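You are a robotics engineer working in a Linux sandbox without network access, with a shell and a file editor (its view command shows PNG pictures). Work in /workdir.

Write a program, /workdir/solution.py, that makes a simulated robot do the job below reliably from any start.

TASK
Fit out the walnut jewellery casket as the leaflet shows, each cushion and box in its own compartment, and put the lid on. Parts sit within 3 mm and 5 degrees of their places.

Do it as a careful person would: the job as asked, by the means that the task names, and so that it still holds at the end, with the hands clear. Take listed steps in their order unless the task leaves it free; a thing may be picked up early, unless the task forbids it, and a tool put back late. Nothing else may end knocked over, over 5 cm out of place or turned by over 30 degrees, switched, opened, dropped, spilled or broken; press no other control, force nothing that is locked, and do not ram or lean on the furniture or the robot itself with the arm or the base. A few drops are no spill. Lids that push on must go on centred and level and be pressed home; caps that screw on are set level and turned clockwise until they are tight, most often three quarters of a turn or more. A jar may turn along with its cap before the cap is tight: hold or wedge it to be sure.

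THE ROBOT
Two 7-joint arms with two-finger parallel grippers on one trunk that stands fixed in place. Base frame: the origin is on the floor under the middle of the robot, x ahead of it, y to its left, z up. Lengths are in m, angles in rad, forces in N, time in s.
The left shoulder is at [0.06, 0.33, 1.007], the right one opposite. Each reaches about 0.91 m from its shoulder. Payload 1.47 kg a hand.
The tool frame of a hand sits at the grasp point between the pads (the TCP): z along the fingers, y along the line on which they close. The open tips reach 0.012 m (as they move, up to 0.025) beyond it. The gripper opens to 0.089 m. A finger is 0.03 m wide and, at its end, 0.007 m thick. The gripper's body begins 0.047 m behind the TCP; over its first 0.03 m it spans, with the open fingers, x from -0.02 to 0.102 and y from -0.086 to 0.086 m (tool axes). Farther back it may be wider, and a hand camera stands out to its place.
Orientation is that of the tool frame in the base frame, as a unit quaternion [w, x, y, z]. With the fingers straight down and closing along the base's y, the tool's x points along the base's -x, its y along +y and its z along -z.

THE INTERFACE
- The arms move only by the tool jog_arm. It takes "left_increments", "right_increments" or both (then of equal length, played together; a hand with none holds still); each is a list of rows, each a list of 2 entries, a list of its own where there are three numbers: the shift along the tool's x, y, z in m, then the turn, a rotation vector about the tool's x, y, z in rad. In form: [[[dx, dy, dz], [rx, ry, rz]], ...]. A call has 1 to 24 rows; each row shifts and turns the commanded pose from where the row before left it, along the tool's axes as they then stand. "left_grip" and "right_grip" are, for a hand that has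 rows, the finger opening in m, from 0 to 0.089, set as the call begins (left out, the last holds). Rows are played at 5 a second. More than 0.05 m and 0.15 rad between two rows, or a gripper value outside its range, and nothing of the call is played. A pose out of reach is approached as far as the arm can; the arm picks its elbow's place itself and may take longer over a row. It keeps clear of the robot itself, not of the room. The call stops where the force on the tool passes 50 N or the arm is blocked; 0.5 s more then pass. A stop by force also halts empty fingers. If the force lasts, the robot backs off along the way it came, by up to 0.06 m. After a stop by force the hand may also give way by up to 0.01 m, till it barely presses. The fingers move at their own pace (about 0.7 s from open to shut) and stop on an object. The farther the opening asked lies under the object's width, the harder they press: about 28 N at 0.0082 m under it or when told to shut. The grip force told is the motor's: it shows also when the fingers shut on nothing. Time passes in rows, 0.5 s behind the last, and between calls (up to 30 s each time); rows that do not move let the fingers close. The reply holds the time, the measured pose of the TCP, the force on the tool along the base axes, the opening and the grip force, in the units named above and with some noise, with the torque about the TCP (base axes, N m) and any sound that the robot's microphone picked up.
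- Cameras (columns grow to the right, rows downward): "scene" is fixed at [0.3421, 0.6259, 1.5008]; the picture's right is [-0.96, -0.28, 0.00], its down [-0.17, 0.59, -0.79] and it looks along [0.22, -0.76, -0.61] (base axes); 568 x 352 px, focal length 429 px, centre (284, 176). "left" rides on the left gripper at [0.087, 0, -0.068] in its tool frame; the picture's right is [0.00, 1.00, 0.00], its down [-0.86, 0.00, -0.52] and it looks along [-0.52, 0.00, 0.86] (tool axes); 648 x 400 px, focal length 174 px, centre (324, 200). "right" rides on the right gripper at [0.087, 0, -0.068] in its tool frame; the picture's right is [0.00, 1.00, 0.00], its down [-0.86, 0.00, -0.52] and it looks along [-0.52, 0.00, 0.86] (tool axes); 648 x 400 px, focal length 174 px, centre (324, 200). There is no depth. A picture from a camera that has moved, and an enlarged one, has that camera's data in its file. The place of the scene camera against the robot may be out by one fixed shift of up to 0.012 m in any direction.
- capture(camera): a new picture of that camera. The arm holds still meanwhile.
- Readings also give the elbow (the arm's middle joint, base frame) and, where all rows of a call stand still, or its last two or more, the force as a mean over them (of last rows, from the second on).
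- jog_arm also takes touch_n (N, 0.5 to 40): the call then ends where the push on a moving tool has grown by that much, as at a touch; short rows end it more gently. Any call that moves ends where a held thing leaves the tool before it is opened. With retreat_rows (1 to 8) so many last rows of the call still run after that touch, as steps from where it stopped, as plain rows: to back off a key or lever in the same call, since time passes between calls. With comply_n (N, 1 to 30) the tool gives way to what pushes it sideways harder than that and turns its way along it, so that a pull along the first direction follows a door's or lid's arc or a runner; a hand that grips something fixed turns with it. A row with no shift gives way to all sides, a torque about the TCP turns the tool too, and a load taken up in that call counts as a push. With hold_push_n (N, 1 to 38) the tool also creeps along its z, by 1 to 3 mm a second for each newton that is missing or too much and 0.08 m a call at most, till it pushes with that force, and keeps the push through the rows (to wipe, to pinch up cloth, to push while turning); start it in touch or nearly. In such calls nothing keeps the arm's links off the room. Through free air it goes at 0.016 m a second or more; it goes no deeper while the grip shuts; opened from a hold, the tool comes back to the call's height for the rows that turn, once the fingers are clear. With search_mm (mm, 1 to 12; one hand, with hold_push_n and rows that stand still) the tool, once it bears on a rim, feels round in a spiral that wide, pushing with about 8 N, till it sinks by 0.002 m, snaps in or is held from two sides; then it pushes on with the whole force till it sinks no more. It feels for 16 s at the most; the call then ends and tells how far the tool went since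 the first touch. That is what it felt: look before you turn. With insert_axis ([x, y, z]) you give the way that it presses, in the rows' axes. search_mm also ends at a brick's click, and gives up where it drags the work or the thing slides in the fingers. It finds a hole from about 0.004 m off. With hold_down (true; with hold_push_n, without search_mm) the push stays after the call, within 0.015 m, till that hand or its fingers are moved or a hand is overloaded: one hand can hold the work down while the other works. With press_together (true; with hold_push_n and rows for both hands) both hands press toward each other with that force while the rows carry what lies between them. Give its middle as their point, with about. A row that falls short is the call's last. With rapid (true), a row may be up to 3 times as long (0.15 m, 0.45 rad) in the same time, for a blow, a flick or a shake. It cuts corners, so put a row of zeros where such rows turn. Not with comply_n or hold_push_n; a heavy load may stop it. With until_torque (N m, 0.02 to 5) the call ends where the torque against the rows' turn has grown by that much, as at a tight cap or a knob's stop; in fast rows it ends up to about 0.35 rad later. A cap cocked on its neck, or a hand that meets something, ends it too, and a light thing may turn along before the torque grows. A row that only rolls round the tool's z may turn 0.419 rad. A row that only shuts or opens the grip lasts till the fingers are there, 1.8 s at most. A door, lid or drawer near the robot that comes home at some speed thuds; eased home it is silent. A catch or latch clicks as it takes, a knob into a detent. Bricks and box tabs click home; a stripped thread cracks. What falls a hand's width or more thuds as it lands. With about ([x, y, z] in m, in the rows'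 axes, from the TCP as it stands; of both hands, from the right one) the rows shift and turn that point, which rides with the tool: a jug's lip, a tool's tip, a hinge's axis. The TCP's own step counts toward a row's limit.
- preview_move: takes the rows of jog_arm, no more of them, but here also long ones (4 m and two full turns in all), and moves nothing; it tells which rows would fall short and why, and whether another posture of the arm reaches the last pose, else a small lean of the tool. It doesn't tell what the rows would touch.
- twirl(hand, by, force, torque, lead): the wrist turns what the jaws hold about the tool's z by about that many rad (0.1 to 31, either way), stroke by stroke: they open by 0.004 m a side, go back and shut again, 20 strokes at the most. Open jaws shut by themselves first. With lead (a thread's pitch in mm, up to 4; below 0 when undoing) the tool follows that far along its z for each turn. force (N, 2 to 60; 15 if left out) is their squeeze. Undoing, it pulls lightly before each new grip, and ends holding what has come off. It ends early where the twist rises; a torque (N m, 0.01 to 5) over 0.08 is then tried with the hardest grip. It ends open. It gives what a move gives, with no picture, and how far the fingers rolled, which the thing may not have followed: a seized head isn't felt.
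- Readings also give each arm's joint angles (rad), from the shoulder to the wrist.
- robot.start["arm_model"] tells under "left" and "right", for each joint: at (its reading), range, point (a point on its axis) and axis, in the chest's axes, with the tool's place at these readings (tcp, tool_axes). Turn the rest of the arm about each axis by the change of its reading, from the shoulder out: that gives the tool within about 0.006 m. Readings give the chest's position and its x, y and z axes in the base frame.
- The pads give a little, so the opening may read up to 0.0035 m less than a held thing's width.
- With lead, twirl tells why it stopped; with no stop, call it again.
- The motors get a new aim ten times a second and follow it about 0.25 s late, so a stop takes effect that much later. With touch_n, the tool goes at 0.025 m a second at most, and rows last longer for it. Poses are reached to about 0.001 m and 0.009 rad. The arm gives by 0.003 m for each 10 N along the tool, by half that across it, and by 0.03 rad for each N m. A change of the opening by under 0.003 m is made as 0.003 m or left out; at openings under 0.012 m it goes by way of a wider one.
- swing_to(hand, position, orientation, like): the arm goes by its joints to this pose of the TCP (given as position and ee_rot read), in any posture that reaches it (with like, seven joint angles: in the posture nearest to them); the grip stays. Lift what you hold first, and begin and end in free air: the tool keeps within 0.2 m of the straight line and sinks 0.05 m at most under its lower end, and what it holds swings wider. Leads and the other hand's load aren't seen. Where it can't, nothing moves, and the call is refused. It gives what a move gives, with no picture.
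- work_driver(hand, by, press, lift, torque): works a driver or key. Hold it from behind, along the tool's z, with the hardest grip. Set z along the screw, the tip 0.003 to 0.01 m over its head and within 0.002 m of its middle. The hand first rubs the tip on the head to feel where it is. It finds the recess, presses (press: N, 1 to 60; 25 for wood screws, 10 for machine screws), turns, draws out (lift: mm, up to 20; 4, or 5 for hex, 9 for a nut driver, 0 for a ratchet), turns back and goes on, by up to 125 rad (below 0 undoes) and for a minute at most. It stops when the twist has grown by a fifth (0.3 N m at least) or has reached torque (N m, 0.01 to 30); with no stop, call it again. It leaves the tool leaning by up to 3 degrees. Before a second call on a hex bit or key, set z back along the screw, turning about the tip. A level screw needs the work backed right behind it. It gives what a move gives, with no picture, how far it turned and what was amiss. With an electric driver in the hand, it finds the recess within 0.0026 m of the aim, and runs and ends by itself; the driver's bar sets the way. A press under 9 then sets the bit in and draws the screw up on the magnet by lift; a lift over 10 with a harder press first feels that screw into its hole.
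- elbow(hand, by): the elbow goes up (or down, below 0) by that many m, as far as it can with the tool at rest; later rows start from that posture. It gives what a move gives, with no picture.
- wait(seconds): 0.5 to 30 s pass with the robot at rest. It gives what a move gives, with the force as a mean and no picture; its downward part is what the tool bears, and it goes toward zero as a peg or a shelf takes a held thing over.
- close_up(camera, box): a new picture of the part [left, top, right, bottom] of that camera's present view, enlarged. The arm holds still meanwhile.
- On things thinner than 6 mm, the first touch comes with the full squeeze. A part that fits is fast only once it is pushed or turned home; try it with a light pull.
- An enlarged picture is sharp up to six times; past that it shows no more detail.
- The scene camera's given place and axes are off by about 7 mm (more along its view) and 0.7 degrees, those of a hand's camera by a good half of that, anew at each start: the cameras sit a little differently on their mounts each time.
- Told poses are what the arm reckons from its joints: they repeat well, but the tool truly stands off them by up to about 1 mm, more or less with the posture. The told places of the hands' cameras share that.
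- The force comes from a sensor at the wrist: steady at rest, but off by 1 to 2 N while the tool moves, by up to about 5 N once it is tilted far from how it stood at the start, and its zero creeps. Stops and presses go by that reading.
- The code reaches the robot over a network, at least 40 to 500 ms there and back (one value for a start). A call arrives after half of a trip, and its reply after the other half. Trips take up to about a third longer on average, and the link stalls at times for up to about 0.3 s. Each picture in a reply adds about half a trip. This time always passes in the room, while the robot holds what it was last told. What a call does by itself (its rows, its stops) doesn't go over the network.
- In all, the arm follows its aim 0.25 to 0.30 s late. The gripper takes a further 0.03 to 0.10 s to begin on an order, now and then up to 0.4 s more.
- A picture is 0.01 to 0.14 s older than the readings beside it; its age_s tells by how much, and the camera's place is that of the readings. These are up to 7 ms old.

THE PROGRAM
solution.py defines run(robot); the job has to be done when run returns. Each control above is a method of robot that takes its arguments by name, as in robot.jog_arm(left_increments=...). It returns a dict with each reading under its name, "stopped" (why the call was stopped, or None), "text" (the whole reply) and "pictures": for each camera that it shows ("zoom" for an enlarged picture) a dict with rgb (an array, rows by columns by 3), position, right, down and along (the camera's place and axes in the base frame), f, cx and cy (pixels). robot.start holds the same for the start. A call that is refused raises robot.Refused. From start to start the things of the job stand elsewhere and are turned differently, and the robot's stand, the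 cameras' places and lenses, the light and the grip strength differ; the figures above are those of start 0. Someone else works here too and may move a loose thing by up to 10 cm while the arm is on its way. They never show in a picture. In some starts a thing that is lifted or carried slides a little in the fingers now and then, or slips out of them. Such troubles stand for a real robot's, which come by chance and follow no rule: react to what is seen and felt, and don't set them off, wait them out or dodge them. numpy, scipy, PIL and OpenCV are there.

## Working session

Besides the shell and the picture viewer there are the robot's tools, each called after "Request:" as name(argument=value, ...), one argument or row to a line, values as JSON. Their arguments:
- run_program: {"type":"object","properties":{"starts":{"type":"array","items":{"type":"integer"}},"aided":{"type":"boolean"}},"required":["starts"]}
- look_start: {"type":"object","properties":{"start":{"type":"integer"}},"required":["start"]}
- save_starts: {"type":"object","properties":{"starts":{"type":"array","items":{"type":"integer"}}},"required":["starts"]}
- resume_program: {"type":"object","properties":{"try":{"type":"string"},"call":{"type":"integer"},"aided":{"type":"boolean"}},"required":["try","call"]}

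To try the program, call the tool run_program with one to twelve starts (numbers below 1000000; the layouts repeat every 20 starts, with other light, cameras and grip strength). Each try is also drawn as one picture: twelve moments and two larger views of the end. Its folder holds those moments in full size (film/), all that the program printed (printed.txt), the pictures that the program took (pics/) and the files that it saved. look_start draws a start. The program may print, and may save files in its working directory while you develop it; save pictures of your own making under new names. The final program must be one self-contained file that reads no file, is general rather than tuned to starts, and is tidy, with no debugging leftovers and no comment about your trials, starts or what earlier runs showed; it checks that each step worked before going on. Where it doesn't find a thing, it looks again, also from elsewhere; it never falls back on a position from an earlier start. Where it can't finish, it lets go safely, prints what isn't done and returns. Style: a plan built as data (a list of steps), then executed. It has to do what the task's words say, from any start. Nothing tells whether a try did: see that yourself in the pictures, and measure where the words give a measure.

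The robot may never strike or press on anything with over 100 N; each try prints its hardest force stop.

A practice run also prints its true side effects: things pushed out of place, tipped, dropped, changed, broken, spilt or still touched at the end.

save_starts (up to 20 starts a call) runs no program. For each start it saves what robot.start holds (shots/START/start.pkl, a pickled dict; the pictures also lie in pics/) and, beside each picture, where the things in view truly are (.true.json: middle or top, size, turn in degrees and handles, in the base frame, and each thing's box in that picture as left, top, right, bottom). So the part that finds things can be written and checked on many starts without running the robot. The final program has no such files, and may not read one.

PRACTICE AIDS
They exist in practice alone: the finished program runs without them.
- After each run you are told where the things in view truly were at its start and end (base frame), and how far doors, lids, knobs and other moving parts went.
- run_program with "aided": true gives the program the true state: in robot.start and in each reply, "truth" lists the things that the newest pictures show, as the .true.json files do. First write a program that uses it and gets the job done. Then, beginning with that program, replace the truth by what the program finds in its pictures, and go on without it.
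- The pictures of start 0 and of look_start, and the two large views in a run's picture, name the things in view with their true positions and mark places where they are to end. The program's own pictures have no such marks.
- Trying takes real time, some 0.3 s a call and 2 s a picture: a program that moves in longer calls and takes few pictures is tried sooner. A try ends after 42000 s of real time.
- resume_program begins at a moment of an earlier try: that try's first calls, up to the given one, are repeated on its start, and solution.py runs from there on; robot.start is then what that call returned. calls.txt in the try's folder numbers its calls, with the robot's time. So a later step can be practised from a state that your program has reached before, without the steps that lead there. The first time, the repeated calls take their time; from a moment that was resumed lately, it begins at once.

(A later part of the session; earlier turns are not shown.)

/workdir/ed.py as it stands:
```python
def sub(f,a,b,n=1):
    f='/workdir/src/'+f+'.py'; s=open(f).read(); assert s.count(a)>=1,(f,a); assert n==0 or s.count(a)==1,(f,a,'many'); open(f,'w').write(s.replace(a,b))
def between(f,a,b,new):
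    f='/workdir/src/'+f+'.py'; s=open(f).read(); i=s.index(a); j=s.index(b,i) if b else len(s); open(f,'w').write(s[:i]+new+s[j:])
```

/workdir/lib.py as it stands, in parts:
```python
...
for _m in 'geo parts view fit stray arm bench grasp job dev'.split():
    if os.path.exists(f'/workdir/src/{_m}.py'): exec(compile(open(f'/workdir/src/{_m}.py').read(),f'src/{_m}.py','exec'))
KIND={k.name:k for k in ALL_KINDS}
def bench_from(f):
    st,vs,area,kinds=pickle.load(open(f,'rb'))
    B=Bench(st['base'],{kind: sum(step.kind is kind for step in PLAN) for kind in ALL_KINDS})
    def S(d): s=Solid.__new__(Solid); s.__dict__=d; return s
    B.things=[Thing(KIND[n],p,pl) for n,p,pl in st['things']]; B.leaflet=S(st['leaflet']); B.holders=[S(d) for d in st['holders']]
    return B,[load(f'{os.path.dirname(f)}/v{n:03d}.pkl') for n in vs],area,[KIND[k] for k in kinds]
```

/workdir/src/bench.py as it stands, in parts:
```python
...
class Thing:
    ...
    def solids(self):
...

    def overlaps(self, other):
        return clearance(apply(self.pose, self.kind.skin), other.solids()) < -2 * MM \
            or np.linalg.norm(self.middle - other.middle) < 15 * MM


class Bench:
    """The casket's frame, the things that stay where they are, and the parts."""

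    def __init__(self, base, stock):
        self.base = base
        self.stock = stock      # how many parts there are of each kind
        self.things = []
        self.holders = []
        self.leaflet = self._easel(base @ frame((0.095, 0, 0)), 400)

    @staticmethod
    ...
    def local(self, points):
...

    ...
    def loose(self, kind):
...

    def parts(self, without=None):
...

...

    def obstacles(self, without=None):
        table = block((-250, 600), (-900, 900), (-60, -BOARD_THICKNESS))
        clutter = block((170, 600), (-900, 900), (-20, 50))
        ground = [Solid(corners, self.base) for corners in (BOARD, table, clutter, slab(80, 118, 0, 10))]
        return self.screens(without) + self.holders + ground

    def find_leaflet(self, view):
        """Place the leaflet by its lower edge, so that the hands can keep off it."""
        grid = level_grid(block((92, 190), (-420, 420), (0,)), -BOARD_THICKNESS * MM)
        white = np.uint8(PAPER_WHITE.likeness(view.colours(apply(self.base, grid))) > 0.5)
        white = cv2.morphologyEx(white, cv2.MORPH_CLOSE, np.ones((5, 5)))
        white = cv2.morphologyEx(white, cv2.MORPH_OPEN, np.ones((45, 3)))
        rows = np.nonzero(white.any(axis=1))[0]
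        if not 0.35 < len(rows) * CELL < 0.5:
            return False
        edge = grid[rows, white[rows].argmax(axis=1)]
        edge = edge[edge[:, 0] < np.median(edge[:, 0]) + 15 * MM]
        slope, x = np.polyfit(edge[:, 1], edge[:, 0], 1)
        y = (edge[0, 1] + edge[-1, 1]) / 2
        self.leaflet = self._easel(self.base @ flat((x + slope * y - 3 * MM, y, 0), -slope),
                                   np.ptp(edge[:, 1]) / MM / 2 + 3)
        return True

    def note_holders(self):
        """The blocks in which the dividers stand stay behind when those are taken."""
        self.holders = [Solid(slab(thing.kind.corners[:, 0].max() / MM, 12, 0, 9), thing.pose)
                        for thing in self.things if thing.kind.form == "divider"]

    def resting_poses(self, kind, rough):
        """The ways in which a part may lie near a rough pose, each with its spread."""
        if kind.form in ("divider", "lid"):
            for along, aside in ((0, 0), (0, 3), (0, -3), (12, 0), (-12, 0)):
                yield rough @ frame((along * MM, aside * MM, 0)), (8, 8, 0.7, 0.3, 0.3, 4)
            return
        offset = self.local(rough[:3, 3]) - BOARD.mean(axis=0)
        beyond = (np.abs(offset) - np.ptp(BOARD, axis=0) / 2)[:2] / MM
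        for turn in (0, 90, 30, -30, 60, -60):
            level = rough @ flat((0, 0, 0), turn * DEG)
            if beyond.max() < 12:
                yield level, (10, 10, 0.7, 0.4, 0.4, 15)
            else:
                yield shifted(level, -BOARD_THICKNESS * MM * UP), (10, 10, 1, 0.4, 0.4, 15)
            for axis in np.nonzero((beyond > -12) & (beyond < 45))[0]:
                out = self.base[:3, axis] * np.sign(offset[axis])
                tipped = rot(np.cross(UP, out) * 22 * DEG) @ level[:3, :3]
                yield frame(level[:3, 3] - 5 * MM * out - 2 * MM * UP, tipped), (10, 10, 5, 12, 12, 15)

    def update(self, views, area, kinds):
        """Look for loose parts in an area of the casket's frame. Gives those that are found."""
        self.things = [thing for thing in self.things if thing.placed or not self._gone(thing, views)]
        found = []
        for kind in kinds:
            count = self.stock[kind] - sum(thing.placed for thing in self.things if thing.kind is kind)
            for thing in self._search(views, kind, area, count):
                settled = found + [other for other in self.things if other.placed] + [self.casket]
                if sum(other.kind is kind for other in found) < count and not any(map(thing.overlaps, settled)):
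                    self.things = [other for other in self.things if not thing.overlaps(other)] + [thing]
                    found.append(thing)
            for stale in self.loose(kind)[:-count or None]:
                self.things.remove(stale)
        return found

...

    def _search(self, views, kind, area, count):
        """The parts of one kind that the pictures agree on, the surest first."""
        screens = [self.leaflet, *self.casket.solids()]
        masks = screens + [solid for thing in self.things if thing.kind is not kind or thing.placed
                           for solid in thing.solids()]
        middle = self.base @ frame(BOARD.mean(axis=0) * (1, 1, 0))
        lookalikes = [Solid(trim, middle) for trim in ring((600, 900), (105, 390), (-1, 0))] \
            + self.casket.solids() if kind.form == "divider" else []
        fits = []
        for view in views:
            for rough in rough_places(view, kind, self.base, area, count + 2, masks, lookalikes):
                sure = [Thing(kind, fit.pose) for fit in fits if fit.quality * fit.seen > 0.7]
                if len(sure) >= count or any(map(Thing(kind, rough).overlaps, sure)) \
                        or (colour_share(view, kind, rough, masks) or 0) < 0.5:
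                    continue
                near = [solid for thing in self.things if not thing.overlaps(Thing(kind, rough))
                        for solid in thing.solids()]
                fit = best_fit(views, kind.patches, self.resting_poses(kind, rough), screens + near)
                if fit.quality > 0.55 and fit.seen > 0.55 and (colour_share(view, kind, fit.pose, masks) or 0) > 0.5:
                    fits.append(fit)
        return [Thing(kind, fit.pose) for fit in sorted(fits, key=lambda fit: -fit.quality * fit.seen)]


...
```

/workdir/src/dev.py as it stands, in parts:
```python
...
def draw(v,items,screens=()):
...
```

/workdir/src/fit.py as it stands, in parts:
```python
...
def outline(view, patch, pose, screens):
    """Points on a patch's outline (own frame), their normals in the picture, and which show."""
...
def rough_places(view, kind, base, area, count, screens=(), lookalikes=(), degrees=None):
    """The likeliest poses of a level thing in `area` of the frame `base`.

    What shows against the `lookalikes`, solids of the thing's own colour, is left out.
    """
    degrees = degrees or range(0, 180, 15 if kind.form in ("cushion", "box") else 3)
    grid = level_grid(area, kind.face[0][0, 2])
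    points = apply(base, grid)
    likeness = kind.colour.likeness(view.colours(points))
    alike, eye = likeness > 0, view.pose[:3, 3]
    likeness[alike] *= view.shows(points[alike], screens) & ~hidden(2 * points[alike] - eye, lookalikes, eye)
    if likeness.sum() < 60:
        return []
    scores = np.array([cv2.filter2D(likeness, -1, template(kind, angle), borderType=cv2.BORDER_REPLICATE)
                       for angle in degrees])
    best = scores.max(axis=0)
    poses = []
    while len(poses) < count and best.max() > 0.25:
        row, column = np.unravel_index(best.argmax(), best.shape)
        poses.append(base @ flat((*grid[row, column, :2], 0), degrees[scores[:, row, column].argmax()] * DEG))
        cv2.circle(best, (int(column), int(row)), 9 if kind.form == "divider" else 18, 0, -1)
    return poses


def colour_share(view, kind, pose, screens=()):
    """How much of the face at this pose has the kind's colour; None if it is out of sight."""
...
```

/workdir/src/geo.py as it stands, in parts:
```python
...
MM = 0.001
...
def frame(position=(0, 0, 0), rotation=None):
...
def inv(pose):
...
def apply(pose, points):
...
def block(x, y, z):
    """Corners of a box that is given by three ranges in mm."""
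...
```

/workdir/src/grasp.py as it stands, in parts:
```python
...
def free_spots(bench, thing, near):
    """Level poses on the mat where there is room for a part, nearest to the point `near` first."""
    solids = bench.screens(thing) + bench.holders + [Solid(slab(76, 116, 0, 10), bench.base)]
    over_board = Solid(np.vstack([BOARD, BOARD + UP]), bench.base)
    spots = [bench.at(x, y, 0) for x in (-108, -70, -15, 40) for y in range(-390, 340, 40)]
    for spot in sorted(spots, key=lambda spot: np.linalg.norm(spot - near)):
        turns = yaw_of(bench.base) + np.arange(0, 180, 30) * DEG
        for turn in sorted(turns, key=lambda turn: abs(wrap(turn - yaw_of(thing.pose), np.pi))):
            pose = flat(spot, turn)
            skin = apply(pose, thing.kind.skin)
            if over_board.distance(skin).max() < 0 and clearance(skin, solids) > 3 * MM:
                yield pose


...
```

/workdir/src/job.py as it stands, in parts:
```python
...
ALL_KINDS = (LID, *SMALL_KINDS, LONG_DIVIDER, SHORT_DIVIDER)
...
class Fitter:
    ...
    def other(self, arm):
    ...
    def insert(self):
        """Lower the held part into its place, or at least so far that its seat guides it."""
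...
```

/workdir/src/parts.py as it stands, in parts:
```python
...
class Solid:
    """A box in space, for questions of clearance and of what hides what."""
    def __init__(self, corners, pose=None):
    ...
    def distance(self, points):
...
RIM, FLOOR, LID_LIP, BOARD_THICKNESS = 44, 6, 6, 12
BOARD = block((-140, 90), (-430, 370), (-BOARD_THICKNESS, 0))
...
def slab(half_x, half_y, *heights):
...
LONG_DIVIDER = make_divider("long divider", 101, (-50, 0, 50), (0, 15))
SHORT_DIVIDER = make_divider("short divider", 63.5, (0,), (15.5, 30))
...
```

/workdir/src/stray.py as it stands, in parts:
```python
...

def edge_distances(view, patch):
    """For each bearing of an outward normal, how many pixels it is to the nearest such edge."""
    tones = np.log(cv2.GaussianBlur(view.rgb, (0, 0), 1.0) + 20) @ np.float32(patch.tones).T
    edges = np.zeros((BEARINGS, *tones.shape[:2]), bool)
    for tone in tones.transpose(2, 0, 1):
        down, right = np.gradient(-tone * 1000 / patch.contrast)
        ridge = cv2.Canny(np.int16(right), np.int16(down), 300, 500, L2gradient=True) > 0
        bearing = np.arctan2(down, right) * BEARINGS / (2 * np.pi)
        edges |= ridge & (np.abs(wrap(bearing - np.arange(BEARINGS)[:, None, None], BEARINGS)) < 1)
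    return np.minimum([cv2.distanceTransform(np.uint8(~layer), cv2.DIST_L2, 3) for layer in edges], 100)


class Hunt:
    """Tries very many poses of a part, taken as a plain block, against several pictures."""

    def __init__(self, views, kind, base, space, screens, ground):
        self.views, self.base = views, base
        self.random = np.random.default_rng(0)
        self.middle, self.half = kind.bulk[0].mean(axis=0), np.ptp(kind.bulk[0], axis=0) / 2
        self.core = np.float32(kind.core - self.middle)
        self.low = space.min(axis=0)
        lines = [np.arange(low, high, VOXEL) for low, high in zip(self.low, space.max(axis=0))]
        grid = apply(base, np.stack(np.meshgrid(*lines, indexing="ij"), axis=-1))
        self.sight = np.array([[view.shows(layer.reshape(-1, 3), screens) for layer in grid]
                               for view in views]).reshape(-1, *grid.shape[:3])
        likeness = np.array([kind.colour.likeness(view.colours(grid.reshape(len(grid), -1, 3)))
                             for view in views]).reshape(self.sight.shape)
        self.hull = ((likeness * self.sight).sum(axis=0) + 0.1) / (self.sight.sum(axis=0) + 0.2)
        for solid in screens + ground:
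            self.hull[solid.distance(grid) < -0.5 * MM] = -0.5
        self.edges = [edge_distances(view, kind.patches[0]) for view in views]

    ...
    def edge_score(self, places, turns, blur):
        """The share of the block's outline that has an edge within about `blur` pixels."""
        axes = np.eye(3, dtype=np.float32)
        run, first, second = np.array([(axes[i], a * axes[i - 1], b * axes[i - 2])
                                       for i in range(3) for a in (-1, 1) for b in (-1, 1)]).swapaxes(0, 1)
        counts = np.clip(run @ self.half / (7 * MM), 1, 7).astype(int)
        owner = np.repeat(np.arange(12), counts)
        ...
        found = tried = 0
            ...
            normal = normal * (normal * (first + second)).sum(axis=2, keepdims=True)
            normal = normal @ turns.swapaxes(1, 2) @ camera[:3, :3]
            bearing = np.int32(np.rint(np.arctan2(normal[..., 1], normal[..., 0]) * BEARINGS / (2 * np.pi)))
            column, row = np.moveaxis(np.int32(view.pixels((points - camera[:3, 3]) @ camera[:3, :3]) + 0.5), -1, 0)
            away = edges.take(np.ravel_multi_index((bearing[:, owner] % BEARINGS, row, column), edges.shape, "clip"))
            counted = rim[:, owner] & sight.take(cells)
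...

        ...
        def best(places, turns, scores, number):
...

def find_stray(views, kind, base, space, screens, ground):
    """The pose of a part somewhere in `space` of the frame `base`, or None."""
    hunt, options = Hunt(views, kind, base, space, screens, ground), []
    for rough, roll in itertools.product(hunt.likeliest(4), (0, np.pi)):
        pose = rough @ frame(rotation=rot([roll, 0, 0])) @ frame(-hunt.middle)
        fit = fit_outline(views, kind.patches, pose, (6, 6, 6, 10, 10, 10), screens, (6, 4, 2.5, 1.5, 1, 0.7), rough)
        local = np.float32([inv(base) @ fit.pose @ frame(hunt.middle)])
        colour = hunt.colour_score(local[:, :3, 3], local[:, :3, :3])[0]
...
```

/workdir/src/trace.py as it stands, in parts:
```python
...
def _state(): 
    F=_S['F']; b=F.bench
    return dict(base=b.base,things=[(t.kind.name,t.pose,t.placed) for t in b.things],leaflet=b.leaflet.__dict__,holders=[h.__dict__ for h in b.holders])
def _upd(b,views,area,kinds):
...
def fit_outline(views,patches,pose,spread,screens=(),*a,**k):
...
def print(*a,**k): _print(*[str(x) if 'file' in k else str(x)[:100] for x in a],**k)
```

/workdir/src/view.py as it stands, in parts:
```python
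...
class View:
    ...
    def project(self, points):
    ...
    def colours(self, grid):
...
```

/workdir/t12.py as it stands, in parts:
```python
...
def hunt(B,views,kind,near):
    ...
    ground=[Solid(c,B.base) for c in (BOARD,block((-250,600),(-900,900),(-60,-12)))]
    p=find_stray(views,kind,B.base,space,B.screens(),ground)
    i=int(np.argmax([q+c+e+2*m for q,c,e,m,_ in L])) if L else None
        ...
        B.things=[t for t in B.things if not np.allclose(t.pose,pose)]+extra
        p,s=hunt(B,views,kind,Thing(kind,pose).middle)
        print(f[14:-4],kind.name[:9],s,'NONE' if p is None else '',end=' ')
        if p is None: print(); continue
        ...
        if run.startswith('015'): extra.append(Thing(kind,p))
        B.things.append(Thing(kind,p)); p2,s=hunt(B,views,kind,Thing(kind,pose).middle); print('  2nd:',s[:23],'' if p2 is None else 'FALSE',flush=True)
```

```bash
cd /workdir && cat > /tmp/e3.py <<'P'
import sys; sys.path.insert(0,'/workdir')
from ed import *
sub('stray','''def edge_distances(view, patch):
    """For each bearing of an outward normal, how many pixels it is to the nearest such edge."""
''','''def bearing_of(normals):
    return np.int32(np.rint(np.arctan2(normals[..., 1], normals[..., 0]) * BEARINGS / (2 * np.pi))) % BEARINGS


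def edge_distances(view, patch, bench):
    """For each bearing of an outward normal, how many pixels it is to an edge that no known thing explains."""
''')
sub('stray','''    return np.minimum([cv2.dist''','''    explained = np.zeros(edges.shape, np.uint8)
    for thing in [bench.casket, *bench.things]:
        for known in thing.kind.patches:
            points, normals, shown = outline(view, known, thing.pose, bench.parts(thing))
            for pixel, bearing in zip(view.project(apply(thing.pose, points[shown])), bearing_of(normals[shown])):
                for near in (-1, 0, 1):
                    cv2.circle(explained[(bearing + near) % BEARINGS], np.rint(pixel).astype(int).tolist(), 3, 1, -1)
    edges &= explained == 0
    return np.minimum([cv2.dist''')
sub('stray','''    def __init__(self, views, kind, base, space, screens, ground):
        self.views, self.base = views, base
''','''    def __init__(self, views, kind, bench, space):
        self.views, self.base, screens = views, bench.base, bench.screens()
''')
sub('stray','grid = apply(base,','grid = apply(self.base,')
sub('stray','screens + ground:','screens + bench.ground():')
sub('stray','edge_distances(view, kind.patches[0])','edge_distances(view, kind.patches[0], bench)')
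sub('stray','''            normal = normal @ turns.swapaxes(1, 2) @ camera[:3, :3]
            bearing = np.int32(np.rint(np.arctan2(normal[..., 1], normal[..., 0]) * BEARINGS / (2 * np.pi)))
''','''            bearing = bearing_of(normal @ turns.swapaxes(1, 2) @ camera[:3, :3])
''')
sub('stray','bearing[:, owner] % BEARINGS','bearing[:, owner]')
sub('stray','''def find_stray(views, kind, base, space, screens, ground):
    """The pose of a part somewhere in `space` of the frame `base`, or None."""
    hunt, options = Hunt(views, kind, base, space, screens, ground), []
''','''def find_stray(views, kind, bench, space):
    """The pose of a part that the bench does not list, in `space` of the casket's frame; or None."""
    hunt, screens, options = Hunt(views, kind, bench, space), bench.screens(), []
''')
sub('stray','[inv(base) @ fit.pose','[inv(bench.base) @ fit.pose')
between('bench','    def obstacles(self','    def find_leaflet','''    def ground(self):
        table = block((-250, 600), (-900, 900), (-60, -BOARD_THICKNESS))
        return [Solid(BOARD, self.base), Solid(table, self.base)]

    def obstacles(self, without=None):
        clutter = Solid(block((170, 600), (-900, 900), (-20, 50)), self.base)
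        return self.screens(without) + self.blocks + self.ground() + [clutter]

''')
P
python /tmp/e3.py; sed -i 's/p=find_stray(views,kind,B.base,space,B.screens(),ground)/p=find_stray(views,kind,B,space)/; s/^        p,s=hunt(B,views,kind,Thing(kind,pose).middle)/        if os.environ.get("ONLY",kind.form)!=kind.form: continue\n&/' t12.py
sed -i "s/'NONE' if p is None else ''/'NONE' if p is None else np.round(B.local(Thing(kind,p).middle)*1e3)/; s/'' if p2 is None else 'FALSE'/'' if p2 is None else ('FALSE',np.round(B.local(Thing(kind,p2).middle)*1e3).tolist())/" t12.py
export OMP_NUM_THREADS=1 OPENBLAS_NUM_THREADS=1 ONLY=divider; (python t12.py 015_start105 016_start126  > /tmp/a.txt 2>&1 &  python t12.py 015_start107 015_start111 > /tmp/b.txt 2>&1; wait); cat /tmp/a.txt /tmp/b.txt
cat > /tmp/o.py <<'P'
import sys; sys.path.insert(0,'/workdir')
from lib import *
B,views,pose,k=bench_from('runs/016_start126/lost079.pkl')
xs,ys=np.meshgrid(np.arange(110,-150,-.4),np.arange(-90,-350,-.4),indexing='ij')
ims=[]
for v in (views[0],views[3]):
    im=v.colours(apply(B.base,np.dstack([xs,ys,xs*0+8])*MM)).clip(0,255).astype('u1')[:,:,::-1].copy()
    for x in range(-140,110,20): cv2.line(im,(0,int((110-x)/.4)),(650,int((110-x)/.4)),(0,255,255),1); cv2.putText(im,str(x),(0,int((110-x)/.4)),0,.4,(255,255,255))
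    for y in range(-340,-90,20): cv2.line(im,(int((-90-y)/.4),0),(int((-90-y)/.4),650),(0,255,255),1); cv2.putText(im,str(y),(int((-90-y)/.4),10),0,.4,(255,255,255))
    ims.append(im)
cv2.imwrite('v/a.png',np.hstack(ims))
P
python /tmp/o.py
```

```text
105/lost037 short div q0.88 c1.0 e0.82 m0.15 t0 | q0.80 c1.0 e0.82 m-0.07 t179 [  13. -220.   15.]   2nd: q0.78 c1.0 e0.81 m0.08  ('FALSE', [-42.0, -219.0, 15.0])
105/lost045 short div q0.74 c1.0 e0.81 m0.35 t65 | q0.67 c1.0 e0.81 m-0.09 t114 [ -40. -150.   33.]   2nd: q0.82 c1.0 e0.77 m0.15  ('FALSE', [-40.0, -219.0, 15.0])
126/lost047 short div q0.81 c0.9 e0.82 m0.09 t0 | q0.43 c0.9 e0.71 m-0.04 t178 [ -97. -222.   15.]   2nd: q0.55 c0.8 e0.52 m0.13  
107/lost025 long divi q0.87 c1.0 e0.75 m0.20 t11 | q0.76 c1.0 e0.75 m-0.01 t168 [ 0. -8. 40.]   2nd: q0.80 c0.8 e0.67 m-0.00 ('FALSE', [84.0, 139.0, 10.0])
107/lost033 short div q0.75 c0.9 e0.82 m0.35 t114 | q0.77 c0.9 e0.83 m-0.12 t66 [-112. -207.    8.]   2nd: q0.82 c1.0 e0.79 m0.12  ('FALSE', [-41.0, -220.0, 14.0])
107/lost041 short div q0.93 c1.0 e0.74 m-0.02 t0 | q0.81 c1.0 e0.74 m-0.07 t179 [ -42. -220.   14.]   2nd: q0.76 c0.9 e0.73 m0.00  ('FALSE', [-3.0, 5.0, 31.0])
111/lost025 long divi q0.56 c0.9 e0.82 m0.32 t0 | q0.63 c0.9 e0.82 m0.19 t179 [  65. -256.   14.]   2nd: q0.76 c0.7 e0.50 m0.00  
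111/lost033 short div q0.84 c0.9 e0.81 m0.18 t0 | q0.71 c0.9 e0.80 m-0.07 t179 [ -42. -220.   14.]   2nd: q0.90 c0.9 e0.84 m0.10  ('FALSE', [-87.0, -206.0, 20.0])
111/lost041 short div q0.84 c1.0 e0.81 m0.35 t79 | q0.74 c1.0 e0.82 m-0.09 t100 [   1. -151.   28.]   2nd: q0.55 c0.9 e0.51 m-0.07 
```

View /workdir/v/a.png

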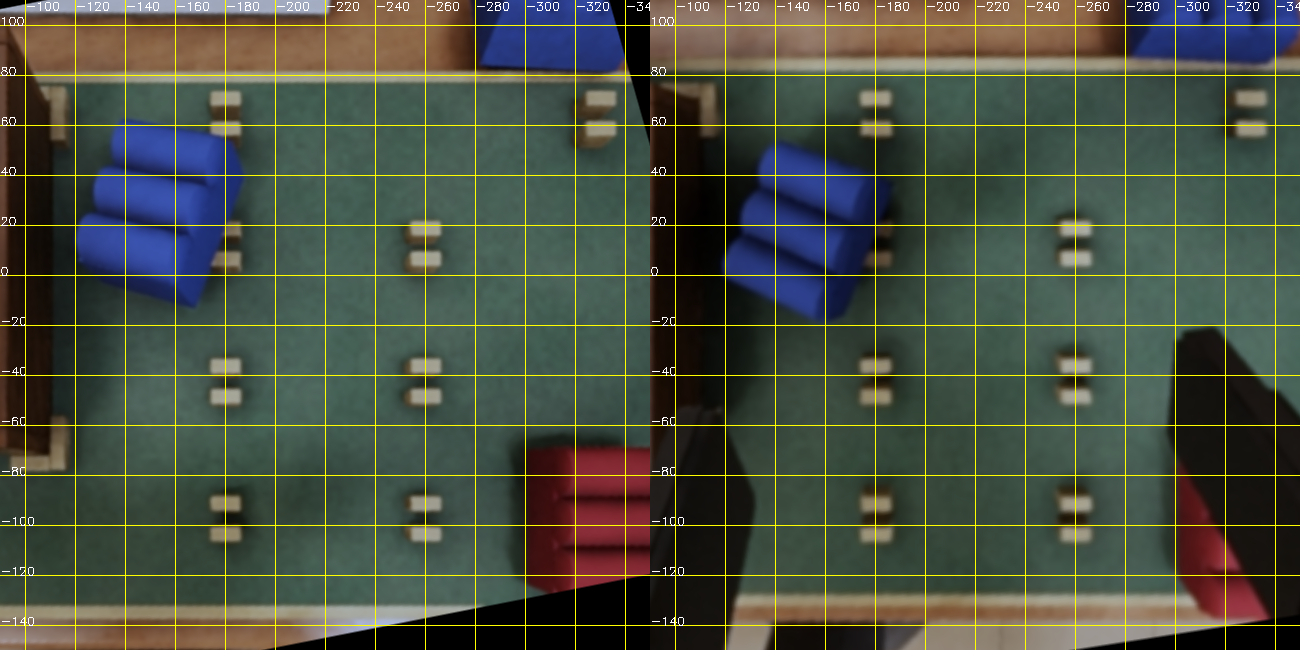

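```bash
cd /workdir && for d in runs/015_start1{05,07,11} runs/016_*; do echo $d $(grep -m3 " scan" $d/log.txt | grep -oE "[a-z ]+\[-?[0-9]+, -?[0-9]+" | grep -v scan | sed -E 's/ (divider|cushion|box)//; s/, /,/' | tr -d '\n'); done; grep " scan" runs/015_start105/log.txt | sed -n 3,6p | cut -c1-300
```

```text
runs/015_start105 s lid[11,255 yellow[-127,238 white[-112,328s teal[-117,-10s red[16,-433 red[-97,-325 blue[-73,-400 blue[-8,-325 long[65,-255 short[-42,-220 short[-97,-220
runs/015_start107 s lid[10,255 teal[-108,100 yellow[-108,195 white[-108,290s teal[-108,100s red[-32,-400 red[-97,-324 blue[73,-415 blue[-117,-421 long[65,-255 short[-97,-220 short[14,-220
runs/015_start111 s lid[11,255 teal[-107,100 yellow[-123,173 white[-118,376s teal[-108,100s red[-97,-325 red[-23,-413 blue[-97,-397 blue[-7,-325 long[65,-255 short[-97,-220 short[13,-220
runs/016_start120 s lid[10,255 teal[-124,124 yellow[-121,213 white[-108,290s teal[-124,124s red[67,-400 red[-98,-325 blue[-36,-391 blue[-8,-325 long[64,-255 short[-98,-220 short[12,-220 short[-43,-220
runs/016_start121 s lid[10,255 teal[-108,100 yellow[-116,216 white[-106,319s teal[-108,100s red[-96,-325 red[20,-411 blue[-67,-437 blue[-7,-325 long[67,-255 short[-41,-220 short[14,-220 short[61,-273
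runs/016_start122 s lid[11,255 teal[-107,100 yellow[-107,236 white[-119,332s red[-115,-4 teal[-109,100s red[-7,-397 blue[-77,-432 blue[-38,-330 long[65,-255 short[-97,-220 short[-42,-220
runs/016_start123 s lid[9,256 teal[-125,82 yellow[-119,166 white[-110,264s blue[-113,-110 teal[-123,81s red[-97,-325 red[-7,-397 blue[-97,-397 long[65,-255 short[13,-220 short[-42,-220
runs/016_start126 s lid[11,255 teal[-107,100 yellow[-107,195 white[-111,375s teal[-108,100s red[65,-428 red[-98,-325 blue[105,-313 blue[-21,-403 long[64,-255 short[12,-220 short[-98,-220 short[-43,-221
runs/016_start128 s lid[10,255 teal[-108,100 yellow[-120,232 white[-111,357s teal[-107,100s red[94,-427 red[-97,-325 blue[-115,-433 blue[-7,-325 long[66,-255 short[14,-220 short[-41,-220
[c56 t128]  scan [19, 20] 4s red cushion[16, -433, -1, 19, 8, -44] red cushion[-97, -325, 0, 0, 0, 0] blue cushion[-73, -400, 0, 0, 0, 0] blue cushion[-8, -325, 0, 0, 0, 0] long divider[65, -255, 0, 0, 0, 90] short divider[-42, -220, 0, 0, 0, 90] short divider[-97, -220, -1, 0, 0, 90]
[c60 t139]  scan [21, 22] 0s long divider[65, -254, 0, 0, 0, 90]
[c97 t202]  scan [33, 34] 1s red cushion[-97, -325, 0, 0, 0, 0] blue cushion[-7, -325, 0, 0, 0, 0] short divider[-42, -220, 0, 0, 0, 90]
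[c122 t248]  scan [41, 42] 0s red cushion[-97, -325, 0, 0, 0, 0] short divider[-97, -220, 0, 0, 0, 90]
```

```bash
cd /workdir && cat > /tmp/e4.py <<'P'
import sys; sys.path.insert(0,'/workdir')
from ed import *
sub('fit','''        cv2.circle(best, (int(column), int(row)), 9 if kind.form == "divider" else 18, 0, -1)
''','''        best[Solid(kind.bulk[0], poses[-1]).distance(points) < 12 * MM] = 0
''')
between('bench','    def overlaps(self','\n\nclass Bench','''    def overlaps(self, other):
        nearest = np.min([solid.distance(apply(self.pose, self.kind.skin)) for solid in other.solids()], axis=0)
        return nearest.min() < -2 * MM or np.median(nearest) < 3 * MM
''')
between('bench','    def note_holders','    def resting_poses','''    def note_holders(self):
        """The blocks in which the dividers stand stay behind when those are taken."""
        for kind, span in ((LONG_DIVIDER, 75 * MM), (SHORT_DIVIDER, 40 * MM)):
            self.blocks += [Solid(slab(7, 10, 0, 8), thing.pose @ frame((along, 0, 0)))
                            for thing in self.loose(kind) for along in (-span, span)]

''')
sub('bench','''        self.holders = []
''','''        self.blocks = [Solid(block((54 * a, 79 * a), (92 * b, 117 * b), (0, 8)), base)
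                       for a in (-1, 1) for b in (-1, 1)]
''')
sub('grasp','bench.holders + [Solid(slab(76, 116, 0, 10), bench.base)]','bench.blocks')
sub('trace','b.holders','b.blocks')
P
python /tmp/e4.py; sed -i 's/B.holders=/B.blocks=/' lib.py
cat > t13.py <<'P'
from lib import *
import glob,sys,collections
for d in sys.argv[1:]:
    f=sorted(glob.glob(d+'/u*.pkl'))[2]
    B,views,area,kinds=bench_from(f); r=B.update(views,area,kinds)
    c=collections.Counter(t.kind for t in B.things)
    print(d[5:],'missing',[(k.name,B.stock[k]-c[k]) for k in ALL_KINDS if c[k]!=B.stock[k]],[np.round(B.local(t.middle)*1e3)[:2].astype(int).tolist() for t in r if t.kind.form=='divider'],flush=True)
P
export OMP_NUM_THREADS=1 OPENBLAS_NUM_THREADS=1; (python t13.py runs/016_* runs/012_* > /tmp/a.txt 2>&1 &  python t13.py runs/015_* runs/013_start1{08,15} > /tmp/b.txt 2>&1; wait); cat /tmp/a.txt /tmp/b.txt
```

```text
016_start120 missing [] [[64, -255], [-98, -220], [12, -220], [-43, -220]]
016_start121 missing [] [[66, -255], [-41, -220], [-96, -220], [14, -220]]
016_start122 missing [('short divider', 1)] [[65, -255], [-97, -220], [-42, -220]]
016_start123 missing [] [[65, -255], [13, -220], [-97, -220], [-42, -220]]
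016_start126 missing [] [[64, -255], [12, -220], [-98, -220], [-43, -221]]
016_start128 missing [] [[66, -255], [-97, -220], [14, -220], [-41, -220]]
012_start1 missing [] [[66, -255], [14, -220], [-97, -220], [-41, -220]]
012_start10 missing [] [[67, -252], [-95, -219], [-40, -219], [15, -218]]
012_start14 missing [] [[66, -255], [-42, -220], [-97, -220], [13, -220]]
012_start6 missing [] [[65, -255], [12, -220], [-98, -220], [-43, -220]]
015_start104 missing [] [[67, -255], [14, -220], [-96, -220], [-41, -220]]
015_start105 missing [('short divider', 1)] [[65, -255], [-42, -220], [-97, -220]]
015_start107 missing [('short divider', 1)] [[65, -255], [-97, -220], [-42, -221]]
015_start109 missing [] [[64, -255], [12, -220], [-98, -220], [-43, -221]]
015_start111 missing [('short divider', 1)] [[65, -255], [13, -220], [-97, -220]]
015_start112 missing [('short divider', 1)] [[66, -255], [-42, -220], [-97, -220]]
013_start108 missing [] [[66, -255], [14, -220], [-97, -220], [-42, -220]]
013_start115 missing [] [[63, -255], [12, -220], [-98, -220], [-43, -221]]
```

```bash
cd /workdir && cat > /tmp/o.py <<'P'
import sys; sys.path.insert(0,'/workdir')
from lib import *
import lib,glob
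bf=lib.best_fit; cs=lib.colour_share; rp=lib.rough_places
ims=[]
for d in ('016_start122','015_start111'):
    B,views,area,kinds=bench_from(sorted(glob.glob(f'runs/{d}/u*.pkl'))[2])
    def spy(v,p,*a,**k):
        r=bf(v,p,*a,**k)
        if p is SHORT_DIVIDER.patches: print('  fit',np.round(B.local(r.pose[:3,3])*1e3),f'q{r.quality:.2f} s{r.seen:.2f}',[round(fit_outline([w],p,r.pose,(.01,)*6,a[1],(1,)).quality,2) for w in v])
        return r
    def spy2(v,k,*a):
        r=rp(v,k,*a)
        if k is SHORT_DIVIDER: print('rough',[(np.round(B.local(p[:3,3])*1e3)[:2].tolist(),round(float(cs(v,k,p) or 0),1)) for p in r])
        return r
    lib.best_fit=spy; lib.rough_places=spy2
    B.update(views,area,kinds)
    ims.append(np.hstack([draw(v,[(t.kind.patches,t.pose) for t in B.things if t.kind.form=='divider']) for v in views]))
cv2.imwrite('v/a.png',np.vstack(ims))
P
python /tmp/o.py
```

```text
rough [([60.0, -218.0], 1.0), ([-42.0, -220.0], 1.0), ([-96.0, -220.0], 1.0), ([60.0, -294.0], 1.0), ([12.0, -220.0], 1.0)]
  fit [  65. -218.   -0.] q0.66 s0.99 [np.float64(0.66), np.float64(0.85)]
  fit [ -42. -220.    0.] q0.82 s1.00 [np.float64(0.87), np.float64(0.82)]
  fit [ -97. -220.   -0.] q0.84 s1.00 [np.float64(0.84), np.float64(0.86)]
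  fit [  65. -292.   -0.] q0.73 s0.99 [np.float64(0.73), np.float64(0.78)]
rough [([-42.0, -222.0], 1.0), ([12.0, -220.0], 1.0), ([56.0, -294.0], 1.0), ([64.0, -218.0], 1.0), ([-98.0, -222.0], 1.0)]
rough [([-98.0, -220.0], 1.0), ([14.0, -220.0], 1.0), ([60.0, -292.0], 1.0), ([60.0, -216.0], 0.9), ([-42.0, -220.0], 1.0)]
  fit [ -97. -220.   -0.] q0.85 s1.00 [np.float64(0.92), np.float64(0.85)]
  fit [  13. -220.   -0.] q0.87 s1.00 [np.float64(0.94), np.float64(0.87)]
  fit [  65. -292.   -0.] q0.72 s0.99 [np.float64(0.72), np.float64(0.8)]
rough [([14.0, -222.0], 1.0), ([-42.0, -220.0], 1.0), ([66.0, -218.0], 1.0), ([66.0, -294.0], 1.0), ([-98.0, -222.0], 1.0)]
```

View /workdir/v/a.png

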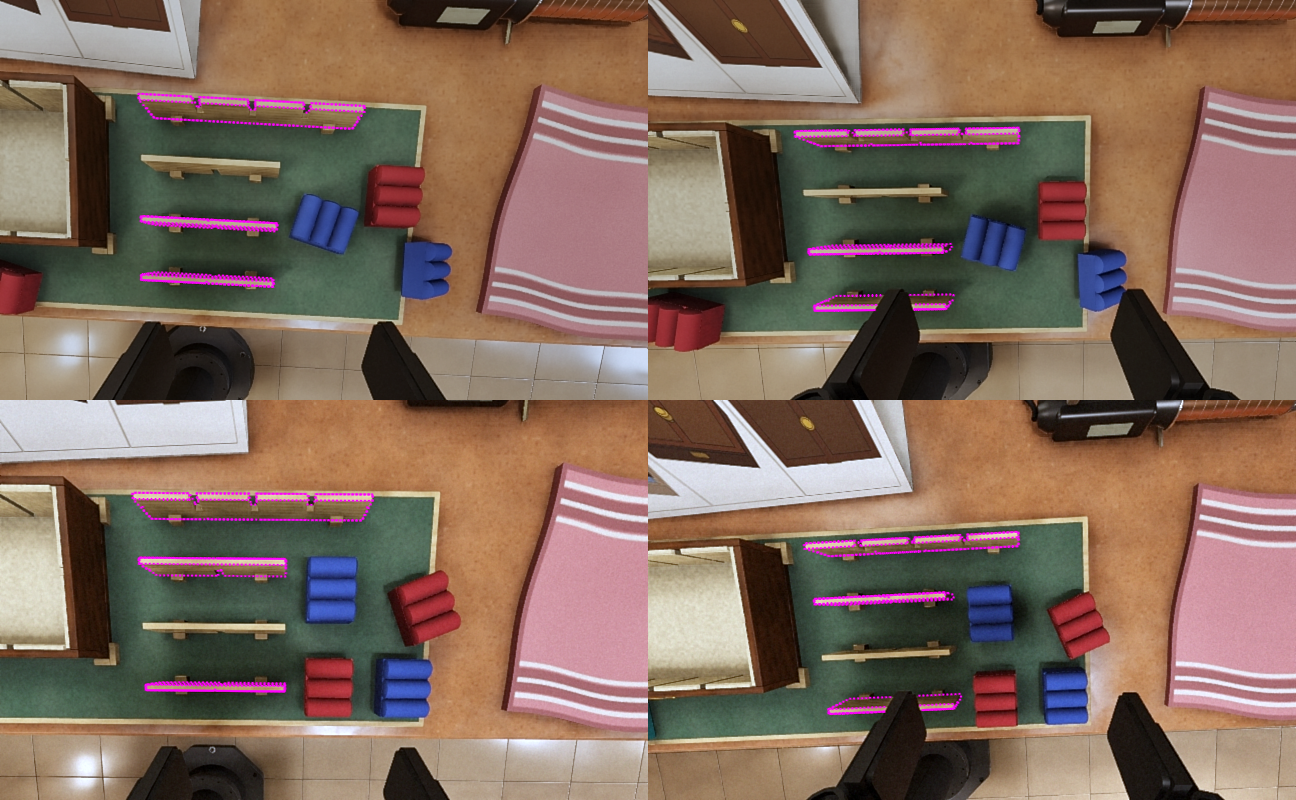

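```bash
cd /workdir && cat > /tmp/e5.py <<'P'
import sys; sys.path.insert(0,'/workdir')
from ed import *
between('bench','            for thing in self._search(views, kind, area, count):','                    self.things = [other','''            settled = found + [thing for thing in self.things if thing.placed] + [self.casket]
            for thing in self._search(views, kind, area, count, settled):
                if sum(other.kind is kind for other in found) < count and not any(map(thing.overlaps, found)):
''')
sub('bench','def _search(self, views, kind, area, count):','def _search(self, views, kind, area, count, settled):')
sub('bench','that the pictures agree on, the surest first','that the pictures agree on, clear of the `settled` things, the surest first')
sub('bench','''(colour_share(view, kind, fit.pose, masks) or 0) > 0.5:''','''(colour_share(view, kind, fit.pose, masks) or 0) > 0.5 \\
                        and not any(map(Thing(kind, fit.pose).overlaps, settled)):''')
sub('bench','count + 2, masks','count + 3, masks')
P
python /tmp/e5.py
export OMP_NUM_THREADS=1 OPENBLAS_NUM_THREADS=1; (python t13.py runs/016_* runs/012_* > /tmp/a.txt 2>&1 &  python t13.py runs/015_* runs/013_start1{08,15} > /tmp/b.txt 2>&1; wait); cat /tmp/a.txt /tmp/b.txt | grep -v "missing \[\]"; cat t6.py
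```

```text
from lib import *
import json,time,sys
STOCK={}
def goal(C,x,y,z,t): return C@flat(np.array([x,y,z])*MM,t*DEG)
for s in [int(x) for x in sys.argv[1:]] or range(20):
    st=pickle.load(open(f'shots/{s}/start.pkl','rb'))
    class Rb: start=st
    A=[Arm(Rb,k) for k in('right','left')]
    T={}
    for c in ('scene','left','right'):
        for x in json.load(open(f'/workdir/shots/{s}/pics/000_{c}.true.json'))['things']:
            if 'size' in x: T[(x['name'],tuple(x['centre']))]=x
    T=list(T.values()); d=T[0]
    C=flat([*d['centre'][:2],d['foot_top_z'][0]],(d['yaw']+90)*DEG)@frame([-.0655,.254,0])
    B=Bench(C,STOCK); B.leaflet=B._easel(C@frame((.111,-.03,0)),235)
    ks={'long divider':[LONG_DIVIDER],'short divider':[SHORT_DIVIDER]*3,'ring cushion':[RED_CUSHION]*2+[BLUE_CUSHION]*2,'enamel earring box':[WHITE_BOX,YELLOW_BOX,TEAL_BOX],'glazed casket lid':[LID]}
    for t in T:
        if t['name'] not in ks: continue
        k=ks[t['name']].pop(0); R=rot(UP*(t['yaw']+(0 if k.form=='divider' else 90))*DEG)
        off=B.local(np.array(t['centre']))-BOARD.mean(0); ax=(np.abs(off)-np.ptp(BOARD,axis=0)/2)[:2].argmax()
        R=rot(np.cross(UP,C[:3,ax]*np.sign(off[ax]))*t['tilt']*DEG)@R
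        B.things.append(Thing(k,frame(t['centre'],R)@frame((0,0,-.015 if k is not LID else -.018))))
    B.note_holders(); o=[]; t0=time.time()
    for k,g in [(LONG_DIVIDER,(0,0,6,90))]+[(SHORT_DIVIDER,(0,y,6,0)) for y in(50,0,-50)]+[(BLUE_CUSHION,(x,-75,6,0)) for x in(31.25,-31.25)]+[(RED_CUSHION,(x,75,6,0)) for x in(31.25,-31.25)]+[(TEAL_BOX,(-31.25,25,6,0)),(YELLOW_BOX,(31.25,-25,6,0)),(WHITE_BOX,(31.25,25,6,0)),(LID,(0,0,38,0))]:
        G=goal(C,*g); th=B.loose(k)[0]
        def d(gr): return f"{gr.arm.side[0]}{np.arccos(-gr.tool[2,2])/DEG:.0f}"+('' if gr.opening-gr.width>.013 else f'p{(gr.opening-gr.width)*1000:.0f}')+('w' if gr.width>.05 else '')
        gr=choose_grasp(B,A,th,G); w=k.name[:2]+':'
        if not gr:
            try:
                gr=choose_relay(B,A,th,G); th.pose=gr.goal; w+=d(gr)+'>>'; gr=choose_grasp(B,A,th,G)
            except Trouble: w+='FAIL'
        o.append(w+(d(gr) if gr else '')); th.pose=G; th.placed=True
    print(s,*o,round(time.time()-t0,1))
```

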